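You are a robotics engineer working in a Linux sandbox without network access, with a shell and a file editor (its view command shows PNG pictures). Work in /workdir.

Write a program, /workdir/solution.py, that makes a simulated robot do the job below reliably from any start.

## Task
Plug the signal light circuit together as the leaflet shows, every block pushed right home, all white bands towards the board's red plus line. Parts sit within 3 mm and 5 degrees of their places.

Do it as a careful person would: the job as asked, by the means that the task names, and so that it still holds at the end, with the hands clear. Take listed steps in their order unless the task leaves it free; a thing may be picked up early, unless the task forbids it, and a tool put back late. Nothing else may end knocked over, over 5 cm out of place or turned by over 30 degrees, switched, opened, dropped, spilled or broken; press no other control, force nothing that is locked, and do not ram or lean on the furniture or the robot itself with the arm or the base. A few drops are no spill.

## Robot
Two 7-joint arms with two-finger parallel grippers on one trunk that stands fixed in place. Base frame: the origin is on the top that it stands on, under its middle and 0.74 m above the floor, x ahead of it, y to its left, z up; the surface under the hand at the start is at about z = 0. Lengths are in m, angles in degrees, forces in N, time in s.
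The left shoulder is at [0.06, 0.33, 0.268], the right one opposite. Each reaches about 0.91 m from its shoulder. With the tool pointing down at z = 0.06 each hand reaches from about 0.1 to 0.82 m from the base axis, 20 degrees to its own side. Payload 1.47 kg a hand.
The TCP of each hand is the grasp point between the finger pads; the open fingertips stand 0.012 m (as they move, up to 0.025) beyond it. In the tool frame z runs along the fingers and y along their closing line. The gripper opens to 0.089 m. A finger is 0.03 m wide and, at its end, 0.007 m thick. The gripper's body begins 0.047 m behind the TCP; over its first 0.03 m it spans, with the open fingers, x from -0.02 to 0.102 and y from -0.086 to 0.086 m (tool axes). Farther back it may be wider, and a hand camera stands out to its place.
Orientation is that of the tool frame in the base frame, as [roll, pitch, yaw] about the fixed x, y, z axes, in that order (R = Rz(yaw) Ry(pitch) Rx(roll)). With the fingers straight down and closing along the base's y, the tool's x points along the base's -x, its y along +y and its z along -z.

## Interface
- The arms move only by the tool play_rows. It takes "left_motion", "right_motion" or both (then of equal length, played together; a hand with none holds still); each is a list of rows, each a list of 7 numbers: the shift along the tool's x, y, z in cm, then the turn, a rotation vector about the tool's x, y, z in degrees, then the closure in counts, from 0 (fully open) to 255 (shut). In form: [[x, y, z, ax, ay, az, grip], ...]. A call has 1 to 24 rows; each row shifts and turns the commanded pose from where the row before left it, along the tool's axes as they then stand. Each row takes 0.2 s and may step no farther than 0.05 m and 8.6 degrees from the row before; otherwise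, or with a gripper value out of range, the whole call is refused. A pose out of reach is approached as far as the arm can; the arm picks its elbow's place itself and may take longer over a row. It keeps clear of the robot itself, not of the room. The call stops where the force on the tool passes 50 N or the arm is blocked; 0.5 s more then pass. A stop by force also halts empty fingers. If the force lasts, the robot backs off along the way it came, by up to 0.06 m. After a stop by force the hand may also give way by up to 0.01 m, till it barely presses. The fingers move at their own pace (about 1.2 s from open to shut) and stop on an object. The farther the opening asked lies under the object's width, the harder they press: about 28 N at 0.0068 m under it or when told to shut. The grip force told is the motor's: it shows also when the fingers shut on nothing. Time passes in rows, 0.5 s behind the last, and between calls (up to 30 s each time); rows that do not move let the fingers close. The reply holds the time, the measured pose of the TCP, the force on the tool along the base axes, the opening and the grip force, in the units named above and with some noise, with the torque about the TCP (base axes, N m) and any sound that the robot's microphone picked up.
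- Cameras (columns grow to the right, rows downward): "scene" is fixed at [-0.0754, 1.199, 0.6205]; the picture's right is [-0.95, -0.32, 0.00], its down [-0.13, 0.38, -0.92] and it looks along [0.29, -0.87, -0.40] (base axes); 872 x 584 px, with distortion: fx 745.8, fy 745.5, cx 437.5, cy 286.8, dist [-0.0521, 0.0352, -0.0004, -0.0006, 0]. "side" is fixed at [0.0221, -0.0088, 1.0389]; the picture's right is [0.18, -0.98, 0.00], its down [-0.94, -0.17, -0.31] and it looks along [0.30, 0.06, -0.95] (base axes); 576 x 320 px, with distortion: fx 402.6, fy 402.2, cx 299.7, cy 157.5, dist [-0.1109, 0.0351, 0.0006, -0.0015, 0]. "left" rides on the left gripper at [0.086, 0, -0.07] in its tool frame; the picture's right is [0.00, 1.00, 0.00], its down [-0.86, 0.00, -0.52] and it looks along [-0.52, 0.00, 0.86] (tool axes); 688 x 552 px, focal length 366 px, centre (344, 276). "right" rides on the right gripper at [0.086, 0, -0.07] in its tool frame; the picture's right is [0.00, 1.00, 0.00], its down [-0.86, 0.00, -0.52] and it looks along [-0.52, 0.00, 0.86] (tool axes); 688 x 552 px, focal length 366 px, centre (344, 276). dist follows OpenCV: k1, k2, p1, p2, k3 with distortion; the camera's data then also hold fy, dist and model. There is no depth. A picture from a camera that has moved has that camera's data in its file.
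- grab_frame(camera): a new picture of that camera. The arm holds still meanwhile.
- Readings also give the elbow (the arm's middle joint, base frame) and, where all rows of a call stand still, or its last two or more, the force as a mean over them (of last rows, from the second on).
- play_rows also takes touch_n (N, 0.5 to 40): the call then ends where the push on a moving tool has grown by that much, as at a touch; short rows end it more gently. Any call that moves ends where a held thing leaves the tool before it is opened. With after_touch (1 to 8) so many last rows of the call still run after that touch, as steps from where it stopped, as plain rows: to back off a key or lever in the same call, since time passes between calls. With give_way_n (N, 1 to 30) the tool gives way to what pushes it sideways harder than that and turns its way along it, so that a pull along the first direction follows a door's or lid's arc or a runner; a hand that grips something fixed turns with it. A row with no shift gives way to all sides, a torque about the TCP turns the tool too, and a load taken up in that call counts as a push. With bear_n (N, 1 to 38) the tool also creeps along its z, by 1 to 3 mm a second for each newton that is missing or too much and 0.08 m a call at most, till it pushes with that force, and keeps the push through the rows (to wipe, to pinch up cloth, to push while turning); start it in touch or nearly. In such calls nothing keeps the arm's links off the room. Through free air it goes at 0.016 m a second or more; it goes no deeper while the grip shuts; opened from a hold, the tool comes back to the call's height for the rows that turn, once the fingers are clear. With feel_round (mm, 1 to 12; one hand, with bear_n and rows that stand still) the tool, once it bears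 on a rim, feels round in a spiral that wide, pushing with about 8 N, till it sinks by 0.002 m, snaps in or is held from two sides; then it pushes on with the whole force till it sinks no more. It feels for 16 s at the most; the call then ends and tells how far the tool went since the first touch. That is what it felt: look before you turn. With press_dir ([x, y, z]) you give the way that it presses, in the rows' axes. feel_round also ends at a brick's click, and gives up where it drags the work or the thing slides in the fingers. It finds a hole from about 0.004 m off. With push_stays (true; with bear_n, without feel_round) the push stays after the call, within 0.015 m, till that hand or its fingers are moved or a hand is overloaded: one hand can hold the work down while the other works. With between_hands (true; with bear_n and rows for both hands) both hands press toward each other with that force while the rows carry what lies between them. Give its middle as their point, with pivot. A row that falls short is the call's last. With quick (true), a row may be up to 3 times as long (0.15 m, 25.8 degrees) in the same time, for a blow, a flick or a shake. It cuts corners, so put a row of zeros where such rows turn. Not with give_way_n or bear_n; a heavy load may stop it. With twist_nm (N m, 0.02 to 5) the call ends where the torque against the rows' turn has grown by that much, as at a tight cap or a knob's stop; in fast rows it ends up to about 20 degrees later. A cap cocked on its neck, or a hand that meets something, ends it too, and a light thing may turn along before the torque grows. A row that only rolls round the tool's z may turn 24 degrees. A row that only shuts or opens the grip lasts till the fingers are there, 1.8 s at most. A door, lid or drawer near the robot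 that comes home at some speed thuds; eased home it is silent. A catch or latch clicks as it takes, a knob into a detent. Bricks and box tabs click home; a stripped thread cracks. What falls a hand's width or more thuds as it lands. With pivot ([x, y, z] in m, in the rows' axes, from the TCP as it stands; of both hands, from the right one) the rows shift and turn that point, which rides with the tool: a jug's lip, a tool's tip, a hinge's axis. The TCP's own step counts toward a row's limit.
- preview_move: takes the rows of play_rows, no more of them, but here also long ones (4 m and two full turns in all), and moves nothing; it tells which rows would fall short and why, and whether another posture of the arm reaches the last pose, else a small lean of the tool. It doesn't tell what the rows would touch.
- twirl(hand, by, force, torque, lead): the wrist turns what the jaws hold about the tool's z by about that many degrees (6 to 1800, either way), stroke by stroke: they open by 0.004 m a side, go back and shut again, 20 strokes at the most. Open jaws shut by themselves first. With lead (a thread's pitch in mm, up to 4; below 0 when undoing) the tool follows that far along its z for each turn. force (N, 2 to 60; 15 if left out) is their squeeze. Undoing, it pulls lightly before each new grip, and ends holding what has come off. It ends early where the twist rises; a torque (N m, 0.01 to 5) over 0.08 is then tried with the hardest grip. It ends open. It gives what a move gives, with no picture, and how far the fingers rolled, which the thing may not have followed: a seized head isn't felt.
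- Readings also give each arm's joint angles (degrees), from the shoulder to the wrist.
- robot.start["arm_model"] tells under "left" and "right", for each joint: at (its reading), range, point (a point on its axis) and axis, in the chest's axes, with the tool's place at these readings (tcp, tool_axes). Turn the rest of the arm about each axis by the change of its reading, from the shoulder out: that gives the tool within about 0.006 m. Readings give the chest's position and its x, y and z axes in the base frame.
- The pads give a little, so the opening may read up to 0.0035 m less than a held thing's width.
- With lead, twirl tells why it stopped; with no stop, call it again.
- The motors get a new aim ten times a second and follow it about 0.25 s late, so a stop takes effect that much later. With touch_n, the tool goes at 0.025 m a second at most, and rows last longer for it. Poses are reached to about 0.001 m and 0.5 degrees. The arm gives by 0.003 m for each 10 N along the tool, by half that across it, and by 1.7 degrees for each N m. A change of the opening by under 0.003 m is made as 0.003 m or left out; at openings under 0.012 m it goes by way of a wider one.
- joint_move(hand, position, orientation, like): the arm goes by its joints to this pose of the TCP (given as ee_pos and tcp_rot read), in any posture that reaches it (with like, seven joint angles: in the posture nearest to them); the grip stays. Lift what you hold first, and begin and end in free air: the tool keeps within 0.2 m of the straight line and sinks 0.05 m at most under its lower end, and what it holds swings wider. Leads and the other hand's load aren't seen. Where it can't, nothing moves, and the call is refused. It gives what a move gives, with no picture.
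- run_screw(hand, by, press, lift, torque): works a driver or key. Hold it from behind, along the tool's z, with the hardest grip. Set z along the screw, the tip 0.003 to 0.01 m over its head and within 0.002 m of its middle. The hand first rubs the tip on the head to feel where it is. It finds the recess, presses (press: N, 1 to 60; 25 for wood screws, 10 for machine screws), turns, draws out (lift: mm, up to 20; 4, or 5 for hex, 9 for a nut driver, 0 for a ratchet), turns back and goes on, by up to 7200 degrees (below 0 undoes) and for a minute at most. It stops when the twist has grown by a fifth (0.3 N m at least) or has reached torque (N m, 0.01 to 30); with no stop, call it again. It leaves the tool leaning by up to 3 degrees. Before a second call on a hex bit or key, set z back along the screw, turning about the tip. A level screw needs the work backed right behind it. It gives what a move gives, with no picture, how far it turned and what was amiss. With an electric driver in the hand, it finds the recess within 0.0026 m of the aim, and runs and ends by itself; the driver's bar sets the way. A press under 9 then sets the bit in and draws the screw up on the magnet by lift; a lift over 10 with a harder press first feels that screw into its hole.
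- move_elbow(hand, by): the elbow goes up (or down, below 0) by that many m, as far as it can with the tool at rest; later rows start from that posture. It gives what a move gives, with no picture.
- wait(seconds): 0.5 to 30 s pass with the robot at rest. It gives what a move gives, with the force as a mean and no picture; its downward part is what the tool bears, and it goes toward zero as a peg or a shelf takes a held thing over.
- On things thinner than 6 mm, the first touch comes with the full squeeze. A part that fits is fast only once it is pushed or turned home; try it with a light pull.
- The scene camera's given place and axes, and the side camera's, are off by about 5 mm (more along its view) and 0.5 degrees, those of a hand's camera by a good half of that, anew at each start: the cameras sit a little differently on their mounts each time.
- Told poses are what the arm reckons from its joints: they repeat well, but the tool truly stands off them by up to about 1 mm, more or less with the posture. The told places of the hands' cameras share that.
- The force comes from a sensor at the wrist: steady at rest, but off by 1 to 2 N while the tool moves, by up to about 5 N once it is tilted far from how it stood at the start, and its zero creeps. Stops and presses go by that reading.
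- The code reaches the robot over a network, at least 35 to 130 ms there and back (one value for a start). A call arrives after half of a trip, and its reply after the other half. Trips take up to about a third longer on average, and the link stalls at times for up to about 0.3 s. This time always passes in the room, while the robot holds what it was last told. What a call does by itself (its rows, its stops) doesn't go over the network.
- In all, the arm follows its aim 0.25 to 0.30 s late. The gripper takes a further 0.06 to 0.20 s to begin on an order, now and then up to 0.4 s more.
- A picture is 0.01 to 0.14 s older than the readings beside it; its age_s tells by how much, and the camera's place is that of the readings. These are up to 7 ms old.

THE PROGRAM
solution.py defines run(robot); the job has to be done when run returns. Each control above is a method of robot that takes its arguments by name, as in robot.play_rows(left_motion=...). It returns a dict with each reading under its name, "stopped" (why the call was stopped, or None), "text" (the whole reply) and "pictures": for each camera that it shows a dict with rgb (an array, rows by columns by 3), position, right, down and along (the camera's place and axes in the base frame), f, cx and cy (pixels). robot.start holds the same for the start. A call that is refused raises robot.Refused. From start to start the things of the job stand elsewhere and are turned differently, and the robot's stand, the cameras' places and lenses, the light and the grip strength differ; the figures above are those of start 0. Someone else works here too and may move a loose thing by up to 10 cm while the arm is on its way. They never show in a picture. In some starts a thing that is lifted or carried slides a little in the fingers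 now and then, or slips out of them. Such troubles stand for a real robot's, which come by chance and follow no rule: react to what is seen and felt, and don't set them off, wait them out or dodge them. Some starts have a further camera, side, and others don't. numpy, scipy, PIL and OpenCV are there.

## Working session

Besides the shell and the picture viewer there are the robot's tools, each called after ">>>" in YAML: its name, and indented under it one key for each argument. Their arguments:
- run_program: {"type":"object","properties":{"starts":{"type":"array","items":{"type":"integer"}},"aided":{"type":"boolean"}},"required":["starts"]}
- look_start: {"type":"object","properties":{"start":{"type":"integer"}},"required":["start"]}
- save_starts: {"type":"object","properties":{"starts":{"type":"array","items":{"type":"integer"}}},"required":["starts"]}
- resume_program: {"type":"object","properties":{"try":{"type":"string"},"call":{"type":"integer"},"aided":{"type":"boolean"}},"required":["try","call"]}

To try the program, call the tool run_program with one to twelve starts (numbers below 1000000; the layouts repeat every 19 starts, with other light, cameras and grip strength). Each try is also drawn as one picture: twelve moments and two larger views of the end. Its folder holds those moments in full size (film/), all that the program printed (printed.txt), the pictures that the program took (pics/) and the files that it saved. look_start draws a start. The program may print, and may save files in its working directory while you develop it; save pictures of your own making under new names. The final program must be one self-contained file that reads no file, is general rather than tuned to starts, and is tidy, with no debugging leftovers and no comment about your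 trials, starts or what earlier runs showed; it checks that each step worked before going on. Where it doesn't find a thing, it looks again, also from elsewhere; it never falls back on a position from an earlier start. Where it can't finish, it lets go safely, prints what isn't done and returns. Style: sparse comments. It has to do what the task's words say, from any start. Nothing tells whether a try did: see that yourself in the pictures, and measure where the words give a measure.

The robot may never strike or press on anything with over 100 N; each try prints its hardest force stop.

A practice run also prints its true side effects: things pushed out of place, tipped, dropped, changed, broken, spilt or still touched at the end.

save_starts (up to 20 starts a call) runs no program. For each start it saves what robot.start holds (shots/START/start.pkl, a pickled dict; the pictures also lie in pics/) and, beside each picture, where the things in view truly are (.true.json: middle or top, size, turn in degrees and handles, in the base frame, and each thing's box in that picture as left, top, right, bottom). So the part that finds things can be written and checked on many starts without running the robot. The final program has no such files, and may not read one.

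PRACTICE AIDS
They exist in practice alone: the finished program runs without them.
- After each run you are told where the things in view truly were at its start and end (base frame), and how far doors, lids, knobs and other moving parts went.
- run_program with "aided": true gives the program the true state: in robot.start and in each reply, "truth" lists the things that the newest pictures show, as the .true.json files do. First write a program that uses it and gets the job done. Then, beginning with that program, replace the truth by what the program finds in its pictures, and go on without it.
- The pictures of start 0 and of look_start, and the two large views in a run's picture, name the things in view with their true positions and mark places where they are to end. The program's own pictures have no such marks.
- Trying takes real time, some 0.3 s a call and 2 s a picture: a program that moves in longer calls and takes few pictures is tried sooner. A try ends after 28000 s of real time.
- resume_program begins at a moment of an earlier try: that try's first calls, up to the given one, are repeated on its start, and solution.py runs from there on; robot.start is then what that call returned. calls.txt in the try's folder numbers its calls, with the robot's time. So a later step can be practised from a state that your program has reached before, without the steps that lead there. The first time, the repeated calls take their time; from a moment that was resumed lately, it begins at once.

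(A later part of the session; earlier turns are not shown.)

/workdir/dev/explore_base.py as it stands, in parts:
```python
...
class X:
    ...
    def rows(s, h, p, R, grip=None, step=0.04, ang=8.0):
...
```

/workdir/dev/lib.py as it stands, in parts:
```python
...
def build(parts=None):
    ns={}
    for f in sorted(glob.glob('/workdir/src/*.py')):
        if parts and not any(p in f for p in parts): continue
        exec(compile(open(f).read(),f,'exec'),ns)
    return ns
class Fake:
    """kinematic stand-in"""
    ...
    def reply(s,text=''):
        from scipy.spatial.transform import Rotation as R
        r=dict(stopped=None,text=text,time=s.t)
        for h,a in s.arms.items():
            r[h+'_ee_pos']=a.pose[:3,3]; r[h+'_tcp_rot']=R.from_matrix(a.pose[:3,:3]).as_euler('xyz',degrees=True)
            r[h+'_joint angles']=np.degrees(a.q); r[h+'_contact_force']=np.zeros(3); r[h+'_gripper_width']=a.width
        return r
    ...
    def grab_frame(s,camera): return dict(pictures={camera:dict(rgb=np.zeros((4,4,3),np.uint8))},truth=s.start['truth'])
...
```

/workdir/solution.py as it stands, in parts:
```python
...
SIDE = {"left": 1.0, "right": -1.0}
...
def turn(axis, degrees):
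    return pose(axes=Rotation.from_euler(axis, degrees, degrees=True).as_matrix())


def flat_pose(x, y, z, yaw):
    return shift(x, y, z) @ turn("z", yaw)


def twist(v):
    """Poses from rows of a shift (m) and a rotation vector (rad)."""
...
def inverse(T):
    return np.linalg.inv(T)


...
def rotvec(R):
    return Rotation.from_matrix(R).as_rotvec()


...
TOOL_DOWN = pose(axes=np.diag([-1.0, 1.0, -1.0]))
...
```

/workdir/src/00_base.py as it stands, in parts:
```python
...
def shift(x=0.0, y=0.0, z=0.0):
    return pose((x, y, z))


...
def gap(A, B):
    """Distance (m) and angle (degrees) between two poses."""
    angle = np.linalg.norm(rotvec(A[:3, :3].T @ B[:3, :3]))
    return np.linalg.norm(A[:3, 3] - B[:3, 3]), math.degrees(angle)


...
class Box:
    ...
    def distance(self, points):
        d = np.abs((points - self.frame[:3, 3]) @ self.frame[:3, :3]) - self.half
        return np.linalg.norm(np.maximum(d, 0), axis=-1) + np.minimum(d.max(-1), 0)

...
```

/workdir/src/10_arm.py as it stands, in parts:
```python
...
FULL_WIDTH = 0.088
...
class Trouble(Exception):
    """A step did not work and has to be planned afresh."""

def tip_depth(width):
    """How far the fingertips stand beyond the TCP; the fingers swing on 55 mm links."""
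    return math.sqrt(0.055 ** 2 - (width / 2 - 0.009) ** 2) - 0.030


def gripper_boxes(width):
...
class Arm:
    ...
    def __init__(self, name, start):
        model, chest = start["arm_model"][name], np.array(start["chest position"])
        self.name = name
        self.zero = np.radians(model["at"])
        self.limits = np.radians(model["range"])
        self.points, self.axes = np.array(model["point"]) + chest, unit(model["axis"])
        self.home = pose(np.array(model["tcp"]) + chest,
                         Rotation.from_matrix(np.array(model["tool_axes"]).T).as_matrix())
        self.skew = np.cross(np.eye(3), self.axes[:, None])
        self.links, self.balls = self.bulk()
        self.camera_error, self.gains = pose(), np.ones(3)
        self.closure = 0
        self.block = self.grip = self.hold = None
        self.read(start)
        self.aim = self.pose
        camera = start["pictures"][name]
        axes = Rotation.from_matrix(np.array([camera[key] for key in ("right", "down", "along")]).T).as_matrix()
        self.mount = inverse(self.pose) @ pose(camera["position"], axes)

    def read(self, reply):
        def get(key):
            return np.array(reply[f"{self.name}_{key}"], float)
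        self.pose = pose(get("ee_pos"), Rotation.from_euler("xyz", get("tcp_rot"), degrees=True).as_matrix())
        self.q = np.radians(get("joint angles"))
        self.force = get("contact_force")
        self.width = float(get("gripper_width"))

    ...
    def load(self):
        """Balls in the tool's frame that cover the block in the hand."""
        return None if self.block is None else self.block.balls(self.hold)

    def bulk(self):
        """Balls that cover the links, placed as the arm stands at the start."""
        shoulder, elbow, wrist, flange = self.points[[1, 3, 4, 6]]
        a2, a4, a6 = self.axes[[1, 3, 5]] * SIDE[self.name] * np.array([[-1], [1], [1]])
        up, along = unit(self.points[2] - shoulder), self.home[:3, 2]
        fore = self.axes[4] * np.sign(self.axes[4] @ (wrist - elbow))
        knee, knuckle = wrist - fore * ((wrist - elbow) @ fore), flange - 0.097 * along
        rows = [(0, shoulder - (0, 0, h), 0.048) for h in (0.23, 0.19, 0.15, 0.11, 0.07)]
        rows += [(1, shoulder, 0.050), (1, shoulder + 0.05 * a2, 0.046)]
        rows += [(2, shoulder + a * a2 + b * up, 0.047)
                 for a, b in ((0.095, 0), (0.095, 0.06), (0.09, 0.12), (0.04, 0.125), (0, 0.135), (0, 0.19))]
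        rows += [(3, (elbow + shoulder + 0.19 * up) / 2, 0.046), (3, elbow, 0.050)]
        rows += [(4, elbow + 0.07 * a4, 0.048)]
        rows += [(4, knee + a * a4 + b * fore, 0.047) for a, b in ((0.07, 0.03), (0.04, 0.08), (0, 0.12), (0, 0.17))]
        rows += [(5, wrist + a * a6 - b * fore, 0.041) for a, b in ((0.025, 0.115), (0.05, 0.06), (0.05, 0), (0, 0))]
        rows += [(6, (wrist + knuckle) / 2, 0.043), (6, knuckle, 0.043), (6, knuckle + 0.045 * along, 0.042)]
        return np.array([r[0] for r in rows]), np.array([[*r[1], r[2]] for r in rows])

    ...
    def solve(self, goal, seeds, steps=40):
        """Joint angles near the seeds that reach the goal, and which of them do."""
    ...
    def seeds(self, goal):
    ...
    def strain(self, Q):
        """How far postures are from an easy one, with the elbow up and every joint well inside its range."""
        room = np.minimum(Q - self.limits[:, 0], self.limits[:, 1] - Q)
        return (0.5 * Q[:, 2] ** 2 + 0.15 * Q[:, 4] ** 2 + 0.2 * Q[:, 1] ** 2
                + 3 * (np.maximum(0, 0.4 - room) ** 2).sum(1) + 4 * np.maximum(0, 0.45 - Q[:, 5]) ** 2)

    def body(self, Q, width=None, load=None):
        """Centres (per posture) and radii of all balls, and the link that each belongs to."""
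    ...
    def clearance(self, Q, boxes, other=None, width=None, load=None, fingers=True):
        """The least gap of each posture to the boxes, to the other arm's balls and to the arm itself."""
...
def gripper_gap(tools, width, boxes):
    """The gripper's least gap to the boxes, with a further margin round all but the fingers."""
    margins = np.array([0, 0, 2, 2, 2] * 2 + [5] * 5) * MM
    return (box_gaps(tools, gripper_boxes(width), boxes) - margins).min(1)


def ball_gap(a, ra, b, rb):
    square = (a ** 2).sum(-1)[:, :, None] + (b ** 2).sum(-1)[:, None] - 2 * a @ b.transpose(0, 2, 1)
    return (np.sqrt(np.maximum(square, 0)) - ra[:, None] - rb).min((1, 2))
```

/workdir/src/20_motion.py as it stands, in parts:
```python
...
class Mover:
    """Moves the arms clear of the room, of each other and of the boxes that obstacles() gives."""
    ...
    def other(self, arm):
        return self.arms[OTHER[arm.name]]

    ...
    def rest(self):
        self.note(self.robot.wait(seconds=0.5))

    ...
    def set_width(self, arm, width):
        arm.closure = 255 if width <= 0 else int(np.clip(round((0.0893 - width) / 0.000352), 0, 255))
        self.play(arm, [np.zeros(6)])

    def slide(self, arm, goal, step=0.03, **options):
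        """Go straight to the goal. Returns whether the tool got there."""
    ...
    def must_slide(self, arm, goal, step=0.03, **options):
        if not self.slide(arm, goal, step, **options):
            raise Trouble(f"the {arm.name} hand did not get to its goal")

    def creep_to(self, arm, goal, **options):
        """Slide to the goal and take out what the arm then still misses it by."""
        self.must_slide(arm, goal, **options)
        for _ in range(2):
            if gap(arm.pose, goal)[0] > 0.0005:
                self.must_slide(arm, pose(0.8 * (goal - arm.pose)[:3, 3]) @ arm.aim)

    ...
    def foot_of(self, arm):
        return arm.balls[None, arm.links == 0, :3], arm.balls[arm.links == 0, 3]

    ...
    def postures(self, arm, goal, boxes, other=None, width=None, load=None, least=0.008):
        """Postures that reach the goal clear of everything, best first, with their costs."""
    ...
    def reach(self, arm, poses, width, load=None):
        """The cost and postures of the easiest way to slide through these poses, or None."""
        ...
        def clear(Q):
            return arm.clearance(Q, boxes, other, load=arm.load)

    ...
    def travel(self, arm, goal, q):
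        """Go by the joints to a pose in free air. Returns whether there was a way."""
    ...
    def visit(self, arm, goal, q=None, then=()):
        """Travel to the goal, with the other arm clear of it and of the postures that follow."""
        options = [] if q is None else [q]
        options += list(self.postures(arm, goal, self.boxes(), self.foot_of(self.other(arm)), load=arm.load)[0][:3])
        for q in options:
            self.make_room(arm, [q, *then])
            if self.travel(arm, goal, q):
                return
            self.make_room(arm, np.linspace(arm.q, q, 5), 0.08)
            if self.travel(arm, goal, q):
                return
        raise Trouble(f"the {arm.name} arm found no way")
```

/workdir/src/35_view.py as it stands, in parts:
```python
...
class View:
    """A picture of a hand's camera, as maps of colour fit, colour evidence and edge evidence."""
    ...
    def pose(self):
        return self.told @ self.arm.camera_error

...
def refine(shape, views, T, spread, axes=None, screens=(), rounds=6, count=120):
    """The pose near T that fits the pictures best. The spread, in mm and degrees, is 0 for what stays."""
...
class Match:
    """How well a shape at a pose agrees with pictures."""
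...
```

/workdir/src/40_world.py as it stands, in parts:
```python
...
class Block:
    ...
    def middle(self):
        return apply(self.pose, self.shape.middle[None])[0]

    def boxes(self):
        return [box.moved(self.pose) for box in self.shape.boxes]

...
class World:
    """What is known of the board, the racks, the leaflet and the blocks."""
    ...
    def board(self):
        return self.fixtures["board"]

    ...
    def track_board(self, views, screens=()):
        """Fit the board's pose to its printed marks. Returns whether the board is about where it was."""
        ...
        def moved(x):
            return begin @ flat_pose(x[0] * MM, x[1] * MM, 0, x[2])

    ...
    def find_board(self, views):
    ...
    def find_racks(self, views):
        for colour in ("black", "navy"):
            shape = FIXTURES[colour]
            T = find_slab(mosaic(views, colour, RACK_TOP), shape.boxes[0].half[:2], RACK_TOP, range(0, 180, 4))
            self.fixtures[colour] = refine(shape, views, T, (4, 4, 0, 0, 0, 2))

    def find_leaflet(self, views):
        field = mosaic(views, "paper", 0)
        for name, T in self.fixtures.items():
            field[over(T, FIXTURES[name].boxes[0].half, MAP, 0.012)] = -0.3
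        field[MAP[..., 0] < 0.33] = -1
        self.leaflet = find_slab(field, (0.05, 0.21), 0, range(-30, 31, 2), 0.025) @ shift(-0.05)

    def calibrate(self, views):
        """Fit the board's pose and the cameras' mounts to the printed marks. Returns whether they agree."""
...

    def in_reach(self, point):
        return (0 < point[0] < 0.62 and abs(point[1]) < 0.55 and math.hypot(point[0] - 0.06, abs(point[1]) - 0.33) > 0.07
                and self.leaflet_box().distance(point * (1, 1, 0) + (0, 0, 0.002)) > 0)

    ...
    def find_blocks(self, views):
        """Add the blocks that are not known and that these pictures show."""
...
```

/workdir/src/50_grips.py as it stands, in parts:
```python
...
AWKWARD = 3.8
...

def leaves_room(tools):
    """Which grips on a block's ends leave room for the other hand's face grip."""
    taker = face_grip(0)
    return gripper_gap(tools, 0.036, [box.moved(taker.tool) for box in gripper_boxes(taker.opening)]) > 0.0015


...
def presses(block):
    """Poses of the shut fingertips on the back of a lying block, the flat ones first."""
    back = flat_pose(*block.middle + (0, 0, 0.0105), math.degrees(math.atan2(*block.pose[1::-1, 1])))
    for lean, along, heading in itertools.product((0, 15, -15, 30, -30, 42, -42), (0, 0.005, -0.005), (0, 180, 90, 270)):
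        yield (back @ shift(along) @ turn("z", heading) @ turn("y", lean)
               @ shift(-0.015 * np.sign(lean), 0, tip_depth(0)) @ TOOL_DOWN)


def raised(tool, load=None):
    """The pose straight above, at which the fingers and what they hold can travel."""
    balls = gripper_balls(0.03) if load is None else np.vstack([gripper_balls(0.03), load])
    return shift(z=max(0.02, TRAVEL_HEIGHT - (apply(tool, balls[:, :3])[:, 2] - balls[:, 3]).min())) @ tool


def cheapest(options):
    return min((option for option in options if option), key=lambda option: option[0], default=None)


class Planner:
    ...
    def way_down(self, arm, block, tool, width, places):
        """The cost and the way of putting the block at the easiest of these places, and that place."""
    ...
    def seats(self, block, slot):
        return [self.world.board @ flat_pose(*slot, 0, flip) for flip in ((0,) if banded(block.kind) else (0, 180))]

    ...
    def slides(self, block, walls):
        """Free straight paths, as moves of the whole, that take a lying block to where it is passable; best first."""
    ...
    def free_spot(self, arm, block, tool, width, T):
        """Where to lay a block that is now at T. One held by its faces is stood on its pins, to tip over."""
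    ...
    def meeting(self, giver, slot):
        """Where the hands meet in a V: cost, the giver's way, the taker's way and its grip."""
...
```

```bash
cd /workdir && cat > dev/t_dbg2.py <<'EOF'
import sys,time; sys.path.insert(0,'/workdir/dev')
from lib import *
np.set_printoptions(linewidth=200,precision=3,suppress=True)
ns=build(); globals().update(ns)
for s,n in ((7,7),):
  w=World(); _,w.fixtures,w.leaflet=pickle.load(open(f'/tmp/calib{s}.pkl','rb'))
  w.blocks=[Block(k,T) for k,T,r in pickle.load(open(f'/workdir/dev/blocks{s}.pkl','rb'))]
  m=Mover(Fake(s),w.obstacles); P=Planner(m,w)
  for i,(kind,*slot) in enumerate(CIRCUIT):
    bs=[b for b in w.blocks if b.kind==kind and b.slot is None]; b=min(bs,key=lambda b:-b.middle[2])
    if i==n:
        block=b; middle=b.middle; print(s,kind,middle,[(o.kind,o.middle) for o in w.blocks if np.linalg.norm(o.middle-middle)<0.12])
        walls = w.walls(middle, block)
        for path in itertools.islice(P.slides(b,walls),6): print('slide',(path[-1]@b.pose)[:3,3]-b.pose[:3,3],gap(path[0],path[-1])[1])
        for tool in presses(b):
            gg=gripper_gap(tool[None],0,walls)[0]
            if gg>0.002:
                out=[]
                for a in P.arms:
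                    Q,done=a.solve(tool,a.seeds(tool)); Q=Q[done]
                    out.append((len(Q),len(Q) and round(float(a.clearance(Q,m.boxes(),m.foot_of(m.other(a)),0,fingers=False).max()),3), (lambda x:x and round(float(x.cost),1))(m.reach(a,[raised(tool),tool],0))))
                print(tool[:3,2],tool[:3,0],round(gg,4),out)
        break
    b.slot=slot; b.pose=w.board@shift(*slot)
EOF
OMP_NUM_THREADS=1 python3 dev/t_dbg2.py
```

```text
7 resistor [ 0.171 -0.318  0.011] [('battery', array([ 0.227, -0.306,  0.031])), ('link', array([ 0.285, -0.307,  0.033])), ('resistor', array([ 0.171, -0.318,  0.011]))]
slide [ 0.004 -0.055  0.   ] 20.0
slide [-0.024  0.085  0.   ] 20.0
slide [-0.028  0.098  0.   ] 0.0
slide [-0.024  0.099  0.   ] 20.0
slide [-0.028  0.084  0.   ] 0.0
slide [-0.028  0.112  0.   ] 0.0
[-0.009  0.5   -0.866] [-0.016  0.866  0.5  ] 0.0035 [(0, 0, None), (0, 0, None)]
[-0.009  0.5   -0.866] [-0.016  0.866  0.5  ] 0.0026 [(0, 0, None), (0, 0, None)]
[-0.009  0.5   -0.866] [ 0.016 -0.866 -0.5  ] 0.0035 [(0, 0, None), (5, 0.006, None)]
[-0.009  0.5   -0.866] [ 0.016 -0.866 -0.5  ] 0.0026 [(0, 0, None), (5, 0.011, None)]
[-0.012  0.669 -0.743] [-0.013  0.743  0.669] 0.0038 [(0, 0, None), (19, 0.009, None)]
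[-0.012  0.669 -0.743] [-0.013  0.743  0.669] 0.0082 [(0, 0, None), (19, 0.014, None)]
[-0.012  0.669 -0.743] [ 0.013 -0.743 -0.669] 0.0038 [(0, 0, None), (13, 0.009, None)]
[-0.012  0.669 -0.743] [ 0.013 -0.743 -0.669] 0.0082 [(0, 0, None), (14, 0.014, None)]
```

```bash
cd /workdir && cat >> dev/t_dbg2.py <<'EOF'
a=P.arms[1]
for tool in presses(b):
    if gripper_gap(tool[None],0,walls)[0]>0.006:
        for g in (tool,raised(tool),tool@shift(z=-0.03),raised(tool@shift(z=-0.03)),tool@shift(z=-0.11),shift(0.004,-0.055)@tool):
            Q,done=a.solve(g,a.seeds(g)); Q=Q[done]
            if not len(Q): print('no ik'); continue
            c=a.clearance(Q,m.boxes(),m.foot_of(m.other(a)),0,fingers=False); q=Q[c.argmax()]
            cen,rad,links=a.body(q[None],0)
            own=[(ball_gap(cen[:,o],rad[o],cen[:,i],rad[i])[0]) for o,i in ((links>=5,links<=2),(links==7,links==4))]
            mv=(links>=2)&(rad>0.018)
            print(g[:3,3],len(Q),c.max().round(3),np.degrees(q).round(),np.round(own,3),np.round([(x.distance(cen[0,mv])-rad[mv]).min() for x in m.boxes()],3)[[0,2]],a.strain(q[None]).round(1))
        print()
EOF
OMP_NUM_THREADS=1 python3 dev/t_dbg2.py | tail -15
```

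```text
[-0.012  0.669 -0.743] [ 0.013 -0.743 -0.669] 0.0082 [(0, 0, None), (14, 0.014, None)]
[ 0.176 -0.323  0.049] 19 0.014 [   2.  -64.  -89.  178.  -44.   72. -109.] [0.014 0.178] [0.068 0.053] [1.9]
[ 0.176 -0.323  0.126] 46 0.013 [ -21.  -58.  -40.  177.   -1.   83. -127.] [0.013 0.171] [0.144 0.069] [0.8]
[ 0.176 -0.343  0.071] 46 0.023 [  68.   57. -111.  171.   55.  102.  168.] [0.023 0.133] [0.09  0.049] [2.6]
[ 0.176 -0.343  0.126] 46 0.023 [ -33.  -46.  -26.  174.    8.   82. -141.] [0.023 0.172] [0.144 0.049] [0.5]
[ 0.177 -0.396  0.131] 46 -0.005 [ -79.  -30.   18.  163.   23.   87. -168.] [0.004 0.167] [ 0.149 -0.005] [0.4]
[ 0.18  -0.378  0.049] 46 0.014 [ -65.  -14.    9.  170.   26.   64. -168.] [0.048 0.183] [0.068 0.014] [0.4]

[ 0.176 -0.323  0.049] 14 0.014 [  1. -64. -89. 178. -44.  72.  71.] [0.014 0.178] [0.024 0.053] [1.9]
[ 0.176 -0.323  0.126] 40 0.013 [-42. -49. -13. 176.  16.  85.  35.] [0.013 0.169] [0.101 0.069] [0.5]
[ 0.176 -0.343  0.071] 43 0.023 [-23. -35. -40. 177.   4.  66.  36.] [0.023 0.182] [0.047 0.049] [0.6]
[ 0.176 -0.343  0.126] 40 0.023 [-62. -42.   7. 172.  24.  88.  21.] [0.023 0.167] [0.101 0.049] [0.3]
[ 0.177 -0.396  0.131] 41 -0.004 [-119.  -49.   57.  160.   38.  103.  -11.] [-0.001  0.151] [ 0.106 -0.004] [0.7]
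[ 0.18  -0.378  0.049] 45 0.014 [-110.  -23.   58.  168.   40.   72.   -0.] [0.019 0.178] [0.024 0.014] [0.7]
```

```bash
cd /workdir && sed -i 's/(0, 15, -15, 30, -30, 42, -42)/(0, 15, -15, 30, -30, 42, -42, 52, -52)/' src/50_grips.py && OMP_NUM_THREADS=1 python3 dev/t_dbg2.py | grep -A30 '0.788' | head -60; OMP_NUM_THREADS=1 python3 dev/t_plan.py 7; python3 - <<'EOF'
import pickle,numpy as np
s=pickle.load(open('/workdir/shots/7/start.pkl','rb')); print(s['arm_model']['right']['range'])
EOF
```

```text
[-0.014  0.788 -0.616] [-0.011  0.616  0.788] 0.0039 [(0, 0, None), (46, 0.013, 1.2)]
[ 0.014 -0.788 -0.616] [ 0.011 -0.616  0.788] 0.0055 [(36, 0.014, 1.8), (45, 0.014, 0.8)]
[ 0.014 -0.788 -0.616] [ 0.011 -0.616  0.788] 0.0088 [(36, 0.016, 1.9), (46, 0.016, 1.0)]
[-0.014  0.788 -0.616] [-0.011  0.616  0.788] 0.008 [(0, 0, None), (46, 0.018, 1.1)]
[-0.014  0.788 -0.616] [ 0.011 -0.616 -0.788] 0.0039 [(0, 0, None), (45, 0.001, None)]
[ 0.014 -0.788 -0.616] [-0.011  0.616 -0.788] 0.0046 [(46, 0.001, None), (46, 0.001, None)]
[-0.014  0.788 -0.616] [ 0.011 -0.616 -0.788] 0.008 [(0, 0, None), (45, 0.001, None)]
[ 0.176 -0.323  0.049] 19 0.014 [   2.  -64.  -89.  178.  -44.   72. -109.] [0.014 0.178] [0.068 0.053] [1.9]
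[ 0.176 -0.323  0.126] 46 0.013 [ -21.  -58.  -40.  177.   -1.   83. -127.] [0.013 0.171] [0.144 0.069] [0.8]
[ 0.176 -0.343  0.071] 46 0.023 [  68.   57. -111.  171.   55.  102.  168.] [0.023 0.133] [0.09  0.049] [2.6]
[ 0.176 -0.343  0.126] 46 0.023 [ -33.  -46.  -26.  174.    8.   82. -141.] [0.023 0.172] [0.144 0.049] [0.5]
[ 0.177 -0.396  0.131] 46 -0.005 [ -79.  -30.   18.  163.   23.   87. -168.] [0.004 0.167] [ 0.149 -0.005] [0.4]
[ 0.18  -0.378  0.049] 46 0.014 [ -65.  -14.    9.  170.   26.   64. -168.] [0.048 0.183] [0.068 0.014] [0.4]

[ 0.176 -0.323  0.049] 14 0.014 [  1. -64. -89. 178. -44.  72.  71.] [0.014 0.178] [0.024 0.053] [1.9]
[ 0.176 -0.323  0.126] 40 0.013 [-42. -49. -13. 176.  16.  85.  35.] [0.013 0.169] [0.101 0.069] [0.5]
[ 0.176 -0.343  0.071] 43 0.023 [-23. -35. -40. 177.   4.  66.  36.] [0.023 0.182] [0.047 0.049] [0.6]
[ 0.176 -0.343  0.126] 40 0.023 [-62. -42.   7. 172.  24.  88.  21.] [0.023 0.167] [0.101 0.049] [0.3]
[ 0.177 -0.396  0.131] 41 -0.004 [-119.  -49.   57.  160.   38.  103.  -11.] [-0.001  0.151] [ 0.106 -0.004] [0.7]
[ 0.18  -0.378  0.049] 45 0.014 [-110.  -23.   58.  168.   40.   72.   -0.] [0.019 0.178] [0.024 0.014] [0.7]

[ 0.165 -0.308  0.048] 46 0.016 [  1. -15.  67. 170. -11.  63. 159.] [0.019 0.183] [0.048 0.222] [0.9]
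[ 0.165 -0.308  0.125] 46 0.022 [ 121.  -47.  -61.  165.  -39.  107. -168.] [0.022 0.121] [0.125 0.059] [1.]
[ 0.165 -0.284  0.066] 46 0.041 [ 139.  -31.  -81.  163.  -42.   88. -168.] [0.041 0.165] [0.067 0.114] [1.4]
[ 0.165 -0.284  0.125] 46 0.04 [ 127.  -42.  -63.  161.  -37.  103. -168.] [0.04  0.129] [0.125 0.091] [1.]
[ 0.164 -0.221  0.115] 46 0.077 [ 62.  -8.  10. 153. -15.  85. 168.] [0.077 0.169] [0.116 0.201] [0.3]
[ 0.169 -0.363  0.048] 19 -0.018 [ 117.  -42.  -80.  174.  -60.   94. -168.] [0.001 0.15 ] [0.048 0.035] [1.7]

[ 0.176 -0.328  0.048] 46 0.018 [  11.  -31.  -82.  173.   -6.   60. -142.] [0.018 0.184] [0.048 0.035] [1.3]
[ 0.176 -0.328  0.125] 46 0.018 [ -37.  -33.  -24.  172.   16.   84. -151.] [0.018 0.17 ] [0.125 0.035] [0.3]
[ 0.176 -0.351  0.066] 46 0.011 [ -55.  -10.   -4.  168.   24.   71. -168.] [0.033 0.179] [0.067 0.011] [0.4]
[ 0.176 -0.351  0.125] 46 0.011 [ -62.  -25.    1.  167.   22.   87. -163.] [0.012 0.167] [0.125 0.011] [0.2]
[ 0.177 -0.414  0.115] 46 -0.052 [ -71.  -10.    5.  156.   18.   84. -168.] [0.058 0.17 ] [ 0.116 -0.052] [0.3]
[ 0.18  -0.383  0.048] 27 -0.02 [  21.   -4.  -84.  163.   20.   67. -168.] [0.056 0.181] [ 0.048 -0.02 ] [1.3]

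[ 0.176 -0.328  0.048] 45 0.001 [-39.  -9. -17. 172.  27.  65.  12.] [0.018 0.182] [0.001 0.035] [0.3]
[ 0.176 -0.328  0.145] 40 0.02 [-32. -39. -29. 170.  13.  88.  35.] [0.02  0.167] [0.098 0.035] [0.4]
7 7s R0.6 L0.5 R0.7 paR0.3+0.9 R0.5 R0.6 L0.6 [dragL 102mm 0° lean52 c2.2 vs None] paL0.8/15°+0.7 L0.6 L0.8 R0.6 L1.5
[[-175.0, 175.0], [-116.0, 118.0], [-175.0, 175.0], [-3.0, 181.0], [-175.0, 175.0], [-95.0, 178.0], [-175.0, 175.0]]
```

```bash
cd /workdir && cat > src/60_job.py <<'EOF'


# ---------------------------------------------------------------- the job

# Where a hand's camera looks from: x, y towards its own side, z, and the turn of the tool about the vertical.
SURVEY = ((0.19, 0.10, 0.31, 0), (0.19, 0.32, 0.31, 0), (0.35, 0.32, 0.31, 0), (0.35, 0.10, 0.31, 0))
FURTHER = ((0.33, 0.04, 0.27, 150), (0.33, 0.22, 0.27, 180), (0.33, 0.42, 0.27, -150), (0.26, 0.36, 0.27, 60),
           (0.27, 0.20, 0.25, 0), (0.30, 0.0, 0.25, -30))
PIN = 0.015
ATTEMPTS = 14


def squared(tool, grip, T):
    """The pose in the tool's frame of a block at T, once the pads have squared it."""
    error = inverse(tool) @ T @ grip.tool
    return twist([error[0, 3], 0, error[2, 3], 0, rotvec(error[:3, :3])[1], 0]) @ inverse(grip.tool)


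class Job:
    def __init__(self, robot):
        self.robot, self.world = robot, World()
        self.mover = Mover(robot, self.world.obstacles)
        self.planner = Planner(self.mover, self.world)
        self.arms = list(self.mover.arms.values())
        self.calibrated = self.surveyed = False

    # Looking

    def look(self, arm):
        self.mover.rest()
        other = self.mover.other(arm)
        screens = [box.moved(other.pose) for box in gripper_boxes(other.width)]
        return View(self.robot.grab_frame(camera=arm.name)["pictures"][arm.name], arm, screens)

    def look_from(self, arm, tools):
        views = []
        for tool in tools:
            try:
                self.mover.visit(arm, tool)
            except NoWay:
                continue
            views.append(self.look(arm))
            views[-1].screens += [box for holder in self.arms for box in holder.held_boxes()]
        return views

    def look_round(self, places):
        views = []
        for arm in self.arms:
            if arm.block is None and arm.closure:
                self.mover.set_width(arm, FULL_WIDTH + 0.002)
            side, eye = SIDE[arm.name], turn("y", 15) @ TOOL_DOWN @ pose(-arm.mount[:3, 3])
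            views += self.look_from(arm, [flat_pose(x, side * y, z, side * yaw) @ eye for x, y, z, yaw in places])
        return views

    def over_board(self, yaws):
        return [flat_pose(*self.world.board[:2, 3], 0.145, yaw) @ TOOL_DOWN @ shift(-0.02) for yaw in yaws]

    def survey(self, kind):
        """Find the board, the racks, the leaflet and the loose blocks afresh."""
        world = self.world
        views = self.look_round(SURVEY)
        if not world.find_board(views):
            views = self.look_round(FURTHER)
            if not world.find_board(views):
                raise Trouble("the board was not found")
        world.blocks = [block for block in world.blocks if block.slot]
        world.find_leaflet(views)
        if not self.calibrated:
            near = [view for arm in self.arms for view in self.look_from(arm, self.over_board((60, 180, -60)))]
            self.calibrated = world.calibrate(views + near)
        if not self.calibrated or not world.track_board(views):
            raise Trouble("the pictures of the board do not agree")
        world.find_racks(views)
        world.find_leaflet(views)
        world.find_blocks(views)
        if not world.spare(kind) and not world.held:
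            world.find_blocks(views + self.look_round(FURTHER))
        self.surveyed = True

    def check_grip(self, arm):
        if arm.block and abs(arm.width - arm.grip.width) > 0.004:
            kind = arm.block.kind
            self.world.held.remove(arm.block)
            arm.block = None
            raise Trouble(f"the {kind} is not in the {arm.name} hand")

    def check_hold(self, arm, views):
        """See how the block really sits between the pads."""
        self.check_grip(arm)
        shape, axes, T = arm.block.shape, arm.pose[:3, :3], arm.pose @ arm.hold
        kept = Match(shape, views, refine(shape, views, T, (1, 0, 0, 0, 0, 0), axes))
        slid = Match(shape, views, refine(shape, views, kept.pose, (3, 0, 3, 0, 8, 0), axes, rounds=12))
        arm.hold = inverse(arm.pose) @ (slid if slid.score > 1.15 * kept.score else kept).pose

    # Handling

    def hover(self, pick):
        """Go above the block and see that it is still there."""
        arm, block, way = pick.arm, pick.block, pick.way
        self.planner.tried.append(way.poses[-1 if pick.grip else 1])
        self.mover.set_width(arm, pick.grip.opening if pick.grip else 0)
        self.mover.visit(arm, way.poses[0], way.postures[0], way.postures[1:])
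        before = block.pose
        if not self.world.find_again(self.look(arm), block) or gap(before, block.pose)[0] > 0.004:
            raise Trouble(f"the {block.kind} is not where it was")

    def close_on(self, arm, block, grip):
        tool = block.pose @ grip.tool
        self.mover.creep_to(arm, tool @ shift(z=-0.03), touch_n=6)
        self.mover.must_slide(arm, arm.aim @ shift(z=0.03), 0.01, touch_n=6)
        hold = squared(arm.pose, grip, block.pose)
        self.mover.set_width(arm, 0)
        if abs(arm.width - grip.width) > 0.003:
            self.mover.set_width(arm, grip.opening)
            raise Trouble(f"the {arm.name} hand did not get hold of the {block.kind}")
        arm.block, arm.grip, arm.hold = block, grip, hold

    def take(self, pick):
        self.hover(pick)
        self.close_on(pick.arm, pick.block, pick.grip)
        self.world.blocks.remove(pick.block)
        self.world.held.append(pick.block)
        pick.block.slot = None

    def lift(self, arm):
        self.mover.must_slide(arm, raised(arm.aim, arm.load), 0.015)
        self.check_grip(arm)

    def let_go(self, arm, T, slot=None):
        block, arm.block = arm.block, None
        self.mover.set_width(arm, arm.grip.width + 0.008)
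        self.world.held.remove(block)
        self.world.blocks.append(block)
        block.pose, block.slot = T, slot
        self.lift(arm)

    def carry(self, arm, way):
        self.mover.visit(arm, way.poses[0], way.postures[0], way.postures[1:])
        self.check_grip(arm)

    def drag(self, pick):
        arm, block, before = pick.arm, pick.block, pick.block.pose
        self.hover(pick)
        begin, end = (block.pose @ inverse(before) @ T for T in pick.way.poses[1:])
        self.mover.creep_to(arm, shift(z=0.005) @ begin, touch_n=6)
        if self.mover.slide(arm, shift(z=-0.009) @ arm.aim, 0.003, touch_n=3):
            raise Trouble(f"the fingertips did not meet the {block.kind}")
        self.mover.slide(arm, end @ inverse(begin) @ arm.aim, 0.003, bear_n=8, press_dir=(-begin[2, :3]).tolist())
        arm.aim, block.pose = arm.pose, end @ inverse(begin) @ block.pose
        self.lift(arm)
        if not self.world.find_again(self.look(arm), block):
            raise Trouble(f"the {block.kind} did not follow the fingertips")

    def fetch(self, kind, slot):
        blocks = self.world.spare(kind)
        pick = self.planner.pick(blocks, slot)
        drag = (pick is None or pick.cost > AWKWARD) and cheapest(self.planner.drag(block) for block in blocks)
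        if drag:
            self.drag(drag)
        elif pick:
            self.take(pick)
            self.lift(pick.arm)
        else:
            raise Trouble(f"there is no way to take the {kind}" if blocks else f"the {kind} was not found")

    def put_down(self, arm):
        block = arm.block
        down = self.planner.free_spot(arm, block, inverse(arm.hold), arm.grip.width, arm.pose @ arm.hold)
        if down is None:
            raise Trouble(f"there is no place to put the {block.kind} down")
        _, way, place = down
        self.carry(arm, way)
        self.mover.slide(arm, shift(z=-0.002) @ way.poses[-1], 0.01, touch_n=4)
        self.let_go(arm, place)
        self.surveyed = abs(place[2, 0]) > 0.9 and self.world.find_again(self.look(arm), block)

    def hand_over(self, giver, slot):
        taker, block = self.mover.other(giver), giver.block
        plan = self.planner.meeting(giver, slot)
        if plan is None:
            return self.put_down(giver)
        _, give, take, grip = plan
        self.planner.tried.append(give.poses[0])
        self.mover.set_width(taker, grip.opening)
        self.carry(giver, give)
        if not self.mover.travel(taker, take.poses[0], take.postures[0]):
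            raise NoWay(f"the {taker.name} arm found no way to the other hand")
        self.check_hold(giver, [self.look(giver), self.look(taker)])
        if not leaves_room(inverse(giver.hold)[None], -0.003)[0]:
            return self.put_down(giver)
        block.pose = giver.pose @ giver.hold
        try:
            self.close_on(taker, block, grip)
        except Trouble:
            self.mover.slide(taker, take.poses[0], 0.01, touch_n=10)
            raise
        giver.block = None
        self.mover.set_width(giver, 0.046)
        self.mover.must_slide(giver, giver.aim @ shift(z=-0.07), 0.01, touch_n=10)
        self.check_hold(taker, [self.look(giver), self.look(taker)])

    def plug(self, arm, slot):
        block, world = arm.block, self.world
        down = self.planner.way_down(arm, block, inverse(arm.hold), arm.grip.width, self.planner.seats(block, slot))
        if down is None:
            return self.put_down(arm)
        _, way, seat = down
        seat = inverse(world.board) @ seat
        self.planner.tried.append(way.poses[-1])
        self.carry(arm, way)
        view = self.look(arm)
        self.check_hold(arm, [view])
        if not world.track_board([view], arm.held_boxes()):
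            raise Trouble("the board is not where it was")
        seat = world.board @ seat
        self.mover.creep_to(arm, shift(z=PIN + 0.003) @ seat @ inverse(arm.hold), touch_n=6)
        self.mover.slide(arm, shift(z=-0.010) @ arm.aim, 0.003, touch_n=8)
        if (arm.pose @ arm.hold)[2, 3] > BOARD_TOP + PIN - 0.004:
            self.lift(arm)
            raise Trouble(f"the pins of the {block.kind} did not find their holes")
        self.push_home(arm, seat, slot)

    def push_home(self, arm, seat, slot):
        block, snapped = arm.block, False
        for force in (22, 32):
            depth = (arm.pose @ arm.hold)[2, 3] - BOARD_TOP
            if not snapped or depth > 0.0005:
                self.mover.slide(arm, shift(z=-max(depth, 0) - force / 2500) @ arm.aim, 0.003, touch_n=force)
                snapped |= "snap" in self.mover.text
        self.let_go(arm, seat, slot)
        block.home = self.world.sits_home([self.look(arm)], block)

    def press_again(self, block):
        slot, seat = block.slot, block.pose
        pick = self.planner.pick([block], slot, ("plug",))
        if pick is None:
            raise Trouble(f"there is no way to press on the {block.kind}")
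        self.take(pick)
        self.push_home(pick.arm, seat, slot)

    # The steps

    def advance(self, kind, slot):
        """Do the next thing that this step needs."""
        arm, placed = next((arm for arm in self.arms if arm.block), None), self.world.at(slot)
        if not self.surveyed:
            self.survey(kind)
        elif arm is None:
            self.press_again(placed) if placed else self.fetch(kind, slot)
        elif arm.block.kind != kind or arm.grip.use == "shift":
            self.put_down(arm)
        elif arm.grip.use == "pass":
            self.hand_over(arm, slot)
        else:
            self.plug(arm, slot)

    def recover(self):
        """Get the hands up and find out what they hold."""
        self.surveyed = False
        self.mover.rest()
        for arm in self.arms:
            if arm.block and abs(arm.width - arm.grip.width) > 0.004:
                self.world.held.remove(arm.block)
                arm.block = None
            goal = raised(arm.aim, arm.load)
            if goal[2, 3] - arm.aim[2, 3] > 0.021:
                self.mover.slide(arm, goal, 0.01, touch_n=25)

    def do_step(self, kind, slot):
        self.planner.tried.clear()
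        for _ in range(ATTEMPTS):
            if self.world.done(slot):
                break
            try:
                self.advance(kind, slot)
            except Trouble as trouble:
                print(f"Starting afresh: {trouble}.")
                self.recover()
        return self.world.done(slot)

    def run(self):
        for arm in self.arms:
            x, _, z = arm.aim[:3, 3]
            self.mover.slide(arm, shift(min(-0.03, 0.33 - x), 0, min(-0.01, 0.25 - z)) @ arm.aim, 0.04)
        for kind, *slot in CIRCUIT:
            if not self.do_step(kind, slot):
                print(f"Not done: the {kind}.")
                return
        print("The circuit is complete.")


def run(robot):
    Job(robot).run()
EOF
python3 - <<'EOF'
def sub(f,a,b,cnt=1):
    s=open(f).read(); assert s.count(a)>=1,(f,a); open(f,'w').write(s.replace(a,b,cnt))
sub('/workdir/src/10_arm.py','''def tip_depth''','''class NoWay(Trouble):
    """An arm cannot get to a place."""


def tip_depth''')
sub('/workdir/src/10_arm.py','''    def bulk(self):''','''    def held_boxes(self):
        return [] if self.block is None else [box.moved(self.pose @ self.hold) for box in self.block.shape.boxes]

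    def bulk(self):''')
sub('/workdir/src/20_motion.py','raise Trouble(f"the {arm.name} arm found no way")','raise NoWay(f"the {arm.name} arm found no way")')
sub('/workdir/src/50_grips.py','def leaves_room(tools):','def leaves_room(tools, least=0.0015):')
sub('/workdir/src/50_grips.py','gripper_boxes(taker.opening)]) > 0.0015','gripper_boxes(taker.opening)]) > least')
sub('/workdir/src/40_world.py','''    def in_reach(self''','''    def spare(self, kind):
        return [block for block in self.blocks if block.kind == kind and not block.slot]

    def at(self, slot):
        return next((block for block in self.blocks if block.slot == slot), None)

    def done(self, slot):
        return self.at(slot) is not None and self.at(slot).home

    def in_reach(self''')
open('/workdir/src/40_world.py','a').write('''
    def find_again(self, view, block):
        """Fit a block at rest to one near picture. Returns False if it should show there and does not."""
        shape, screens, T = block.shape, self.screens(block), block.pose
        for spread in ((), (5, 5, 0, 0, 0, 10)):
            if spread:
                T = refine(shape, [view], block.pose, spread, None, screens, 6, 240)
            match = Match(shape, [view], refine(shape, [view], T, (1.5, 1.5, 0, 0, 0, 3), None, screens), screens)
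            if match.sure:
                break
        if match.likely:
            block.pose = match.pose
        return match.likely or match.shown < 0.5

    def sits_home(self, views, block):
        screens = self.screens(block)
        match = Match(block.shape, views, refine(block.shape, views, block.pose, (0, 0, 2.5, 0, 0, 0), None, screens), screens)
        return match.likely and match.pose[2, 3] < BOARD_TOP + 0.0012
''')
EOF
cat > dev/hook.py <<'EOF'


# ---- DEV HOOK
import pickle as _pk, sys as _sys, time as _time, traceback as _tb
_LOG = open('log.txt', 'w'); _PK = open('views.pkl', 'wb'); _S = dict(n=0, t=0, truth=None, job=None)
np.set_printoptions(linewidth=200, precision=4, suppress=True)
def _log(*a): print('%4d %6.1f' % (_S['n'], _S['t']), *a, file=_LOG, flush=True)
class _Proxy:
    def __init__(s, r): s.r = r; s.start = r.start; s.Refused = r.Refused
    def __getattr__(s, name):
        def call(**k):
            try: rep = getattr(s.r, name)(**k)
            except s.r.Refused as e:
                _S['n'] += 1; _log('REFUSED', name, str(e)[:300]); raise
            _S['n'] += 1; _S['t'] = rep.get('time', _S['t']) or _S['t']
            if rep.get('truth') is not None: _S['truth'] = rep['truth']
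            txt = rep['text']
            known = ('time', 'left_', 'right_', 'left j', 'right j', 'chest')
            extra = ' | '.join(l for l in txt.split('\n') if l and not l.startswith(known))
            if name == 'play_rows':
                h = 'left' if 'left_motion' in k else 'right'; rows = np.array(k[h + '_motion'])
                _log('  rows', h, len(rows), rows[:, :6].sum(0).round(2), int(rows[-1, 6]), {a: b for a, b in k.items() if 'motion' not in a}, '->', rep[h + '_ee_pos'], rep[h + '_contact_force'], rep[h + '_gripper_width'], extra[:400])
            elif name == 'joint_move':
                h = k['hand']; _log('  joint', h, np.round(k['position'], 3), np.round(k['like']).astype(int), 'off', np.abs(np.array(k['like']) - rep[h + '_joint angles']).max().round(), rep[h + '_gripper_width'], extra[:300])
            elif name == 'wait' and 'heard' in txt: _log('  wait', extra[:200])
            return rep
        return call
def _wrap(cls, name, fmt=None):
    f = getattr(cls, name)
    def g(self, *a, **k):
        _log(name, *[getattr(x, 'name', None) or getattr(x, 'kind', None) or (x if isinstance(x, str) else (f'{x.arm.name} {x.block.kind} {x.grip and x.grip.use} c{x.cost:.1f} at {x.block.middle}' if isinstance(x, Pick) else '')) for x in a])
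        try: return f(self, *a, **k)
        except Trouble as e:
            if not hasattr(e, 'seen'): e.seen = 1; _log('TROUBLE', name, e)
            raise
    setattr(cls, name, g)
for _n in ('survey', 'take', 'drag', 'put_down', 'hand_over', 'plug', 'push_home', 'press_again', 'recover', 'do_step'): _wrap(Job, _n)
_look = Job.look
def _look2(self, arm):
    v = _look(self, arm); w = self.world
    v.index = _S['views'] = _S.get('views', -1) + 1
    _pk.dump(dict(i=v.index, n=_S['n'], tag=_sys._getframe(1).f_code.co_name, hand=arm.name, png=cv2.imencode('.png', v.picture, [cv2.IMWRITE_PNG_COMPRESSION, 1])[1], f=v.f, centre=v.centre,
                  arms={a.name: dict(pose=a.pose, mount=a.mount, width=a.width, camera_error=a.camera_error, gains=a.gains, kind=a.block and a.block.kind, hold=a.hold, grip=a.grip and tuple(a.grip)) for a in self.arms},
                  fixtures=dict(w.fixtures), leaflet=w.leaflet, blocks=[(b.kind, b.pose, b.slot) for b in w.blocks], truth=_S['truth']), _PK); _PK.flush()
    return v
Job.look = _look2
def _delta(A, B):
    D = inverse(A) @ B
    return np.r_[D[:3, 3] * 1000, np.degrees(rotvec(D[:3, :3]))].round(1)
_ch = Job.check_hold
def _ch2(self, arm, views):
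    H = arm.hold; r = _ch(self, arm, views); m = Match(arm.block.shape, views, arm.pose @ arm.hold)
    _log(' hold', arm.name, [v.index for v in views], _delta(H, arm.hold), 'e%.2f b%.2f m%.2f s%.2f' % (m.edges, m.body, m.mark, m.shown)); return r
Job.check_hold = _ch2
_fa = World.find_again
def _fa2(self, view, block, *a):
    T = block.pose; r = _fa(self, view, block, *a); m = Match(block.shape, [view], block.pose, self.screens(block))
    _log(' again', view.index, block.kind, r, _delta(T, block.pose), 'e%.2f b%.2f m%.2f s%.2f' % (m.edges, m.body, m.mark, m.shown)); return r
World.find_again = _fa2
_tbd = World.track_board
def _tbd2(self, views, *a):
    T = self.board; r = _tbd(self, views, *a); _log(' board', views[0].index, r, _delta(T, self.board)); return r
World.track_board = _tbd2
_sh = World.sits_home
def _sh2(self, views, block):
    r = _sh(self, views, block); s = self.screens(block)
    m = Match(block.shape, views, refine(block.shape, views, block.pose, (0, 0, 2.5, 0, 0, 0), None, s), s)
    _log(' home', [v.index for v in views], block.kind, r, 'z%.1f' % (1000 * (m.pose[2, 3] - BOARD_TOP)), 'e%.2f b%.2f m%.2f s%.2f' % (m.edges, m.body, m.mark, m.shown)); return r
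World.sits_home = _sh2
_run = run
def run(robot):
    t0 = _time.time()
    try: _run(_Proxy(robot))
    except Exception:
        _log(_tb.format_exc()); raise
    finally: _log('END real %.0f' % (_time.time() - t0))
EOF
cat > dev/build.sh <<'EOF'
#!/bin/bash
# build.sh [dev]
cd /workdir; cat src/*.py > solution.py
if [ "$1" = dev ]; then cat dev/hook.py >> solution.py; fi
python3 -c "import ast;ast.parse(open('/workdir/solution.py').read())" && (python3 -m pyflakes solution.py 2>/dev/null; true)
EOF
chmod +x dev/build.sh; dev/build.sh dev; python3 -m pyflakes --version
```

```text
python3.13: No module named pyflakes
```

```bash
cd /workdir && cat > dev/t_job.py <<'EOF'
import sys,time; sys.path.insert(0,'/workdir/dev')
from lib import *
np.set_printoptions(linewidth=200,precision=3,suppress=True)
ns=build(); globals().update(ns)
class F(Fake):
    want=0.0
    def wait(s,seconds): s.t+=seconds; return s.reply()
    def play_rows(s,**k):
        h='left' if 'left_motion' in k else 'right'; rows=k[h+'_motion']; a=s.arms[h]; w0=a.width; c0=getattr(a,'c',0)
        r=Fake.play_rows(s,**k); a.c=rows[-1][6]
        a.width=(w0 if c0==255 else s.want) if a.c==255 else min(0.0887,0.0893-0.000352*a.c)
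        r=s.reply(r['text']+(' snap' if k.get('touch_n')==22 else ''))
        if r['text'].startswith('short'): print('   SHORT',h,a.pose[:3,3],np.degrees(a.q).round())
        if k.get('touch_n')==3: r['stopped']="touch row's line"
        return r
    def grab_frame(s,camera): return dict(pictures={camera:dict(rgb=np.zeros((40,40,3),np.uint8),f=366,cx=344,cy=276)})
for s in map(int,sys.argv[1:]):
    r=F(s,ns); J=Job(r); w=J.world; t0=time.time()
    _,fx,lf=pickle.load(open(f'/tmp/calib{s}.pkl','rb')); first=[1]
    def find_board(v): w.fixtures.setdefault('board',fx['board']); return True
    def find_leaflet(v): w.leaflet=lf
    def find_racks(v): w.fixtures.update(fx)
    def find_blocks(v):
        w.blocks=[Block(k,T) for k,T,r in pickle.load(open(f'/workdir/dev/blocks{s}.pkl','rb'))] if first else keep[0]
        first.clear()
    keep=[None]; sv=J.survey
    def survey(kind): keep[0]=list(w.blocks); sv(kind)
    J.survey=survey
    w.find_board,w.find_leaflet,w.find_racks,w.find_blocks=find_board,find_leaflet,find_racks,find_blocks
    w.calibrate=w.track_board=w.find_again=w.sits_home=lambda *a:True
    J.check_hold=lambda *a:None
    co=J.close_on
    def close_on(arm,block,grip): r.want=grip.width; co(arm,block,grip); r.want=0
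    J.close_on=close_on
    J.run()
    print(s,'sim %.0f real %.0f calls %d joint %d'%(r.t,time.time()-t0,len(r.log),sum(l[1]=='joint' for l in r.log)),flush=True)
EOF
export OMP_NUM_THREADS=1; (python3 dev/t_job.py 0 1 2 3 4 5 6 7 8 > /tmp/a.txt 2>&1 &  python3 dev/t_job.py 9 10 11 12 13 14 15 16 17 18 > /tmp/b.txt 2>&1; wait); cat /tmp/a.txt /tmp/b.txt | grep -v complete | head -60
```

```text
0 sim 388 real 7 calls 222 joint 65
1 sim 433 real 9 calls 246 joint 83
2 sim 372 real 9 calls 213 joint 68
3 sim 371 real 8 calls 218 joint 67
4 sim 478 real 11 calls 275 joint 96
5 sim 407 real 10 calls 237 joint 70
6 sim 348 real 7 calls 204 joint 59
7 sim 358 real 9 calls 206 joint 66
8 sim 442 real 11 calls 255 joint 88
9 sim 408 real 9 calls 238 joint 69
10 sim 375 real 9 calls 216 joint 71
11 sim 388 real 8 calls 220 joint 69
12 sim 358 real 7 calls 210 joint 64
13 sim 358 real 7 calls 207 joint 67
14 sim 379 real 9 calls 217 joint 66
15 sim 324 real 7 calls 193 joint 59
16 sim 335 real 6 calls 198 joint 58
17 sim 401 real 7 calls 235 joint 77
18 sim 399 real 10 calls 226 joint 69
```

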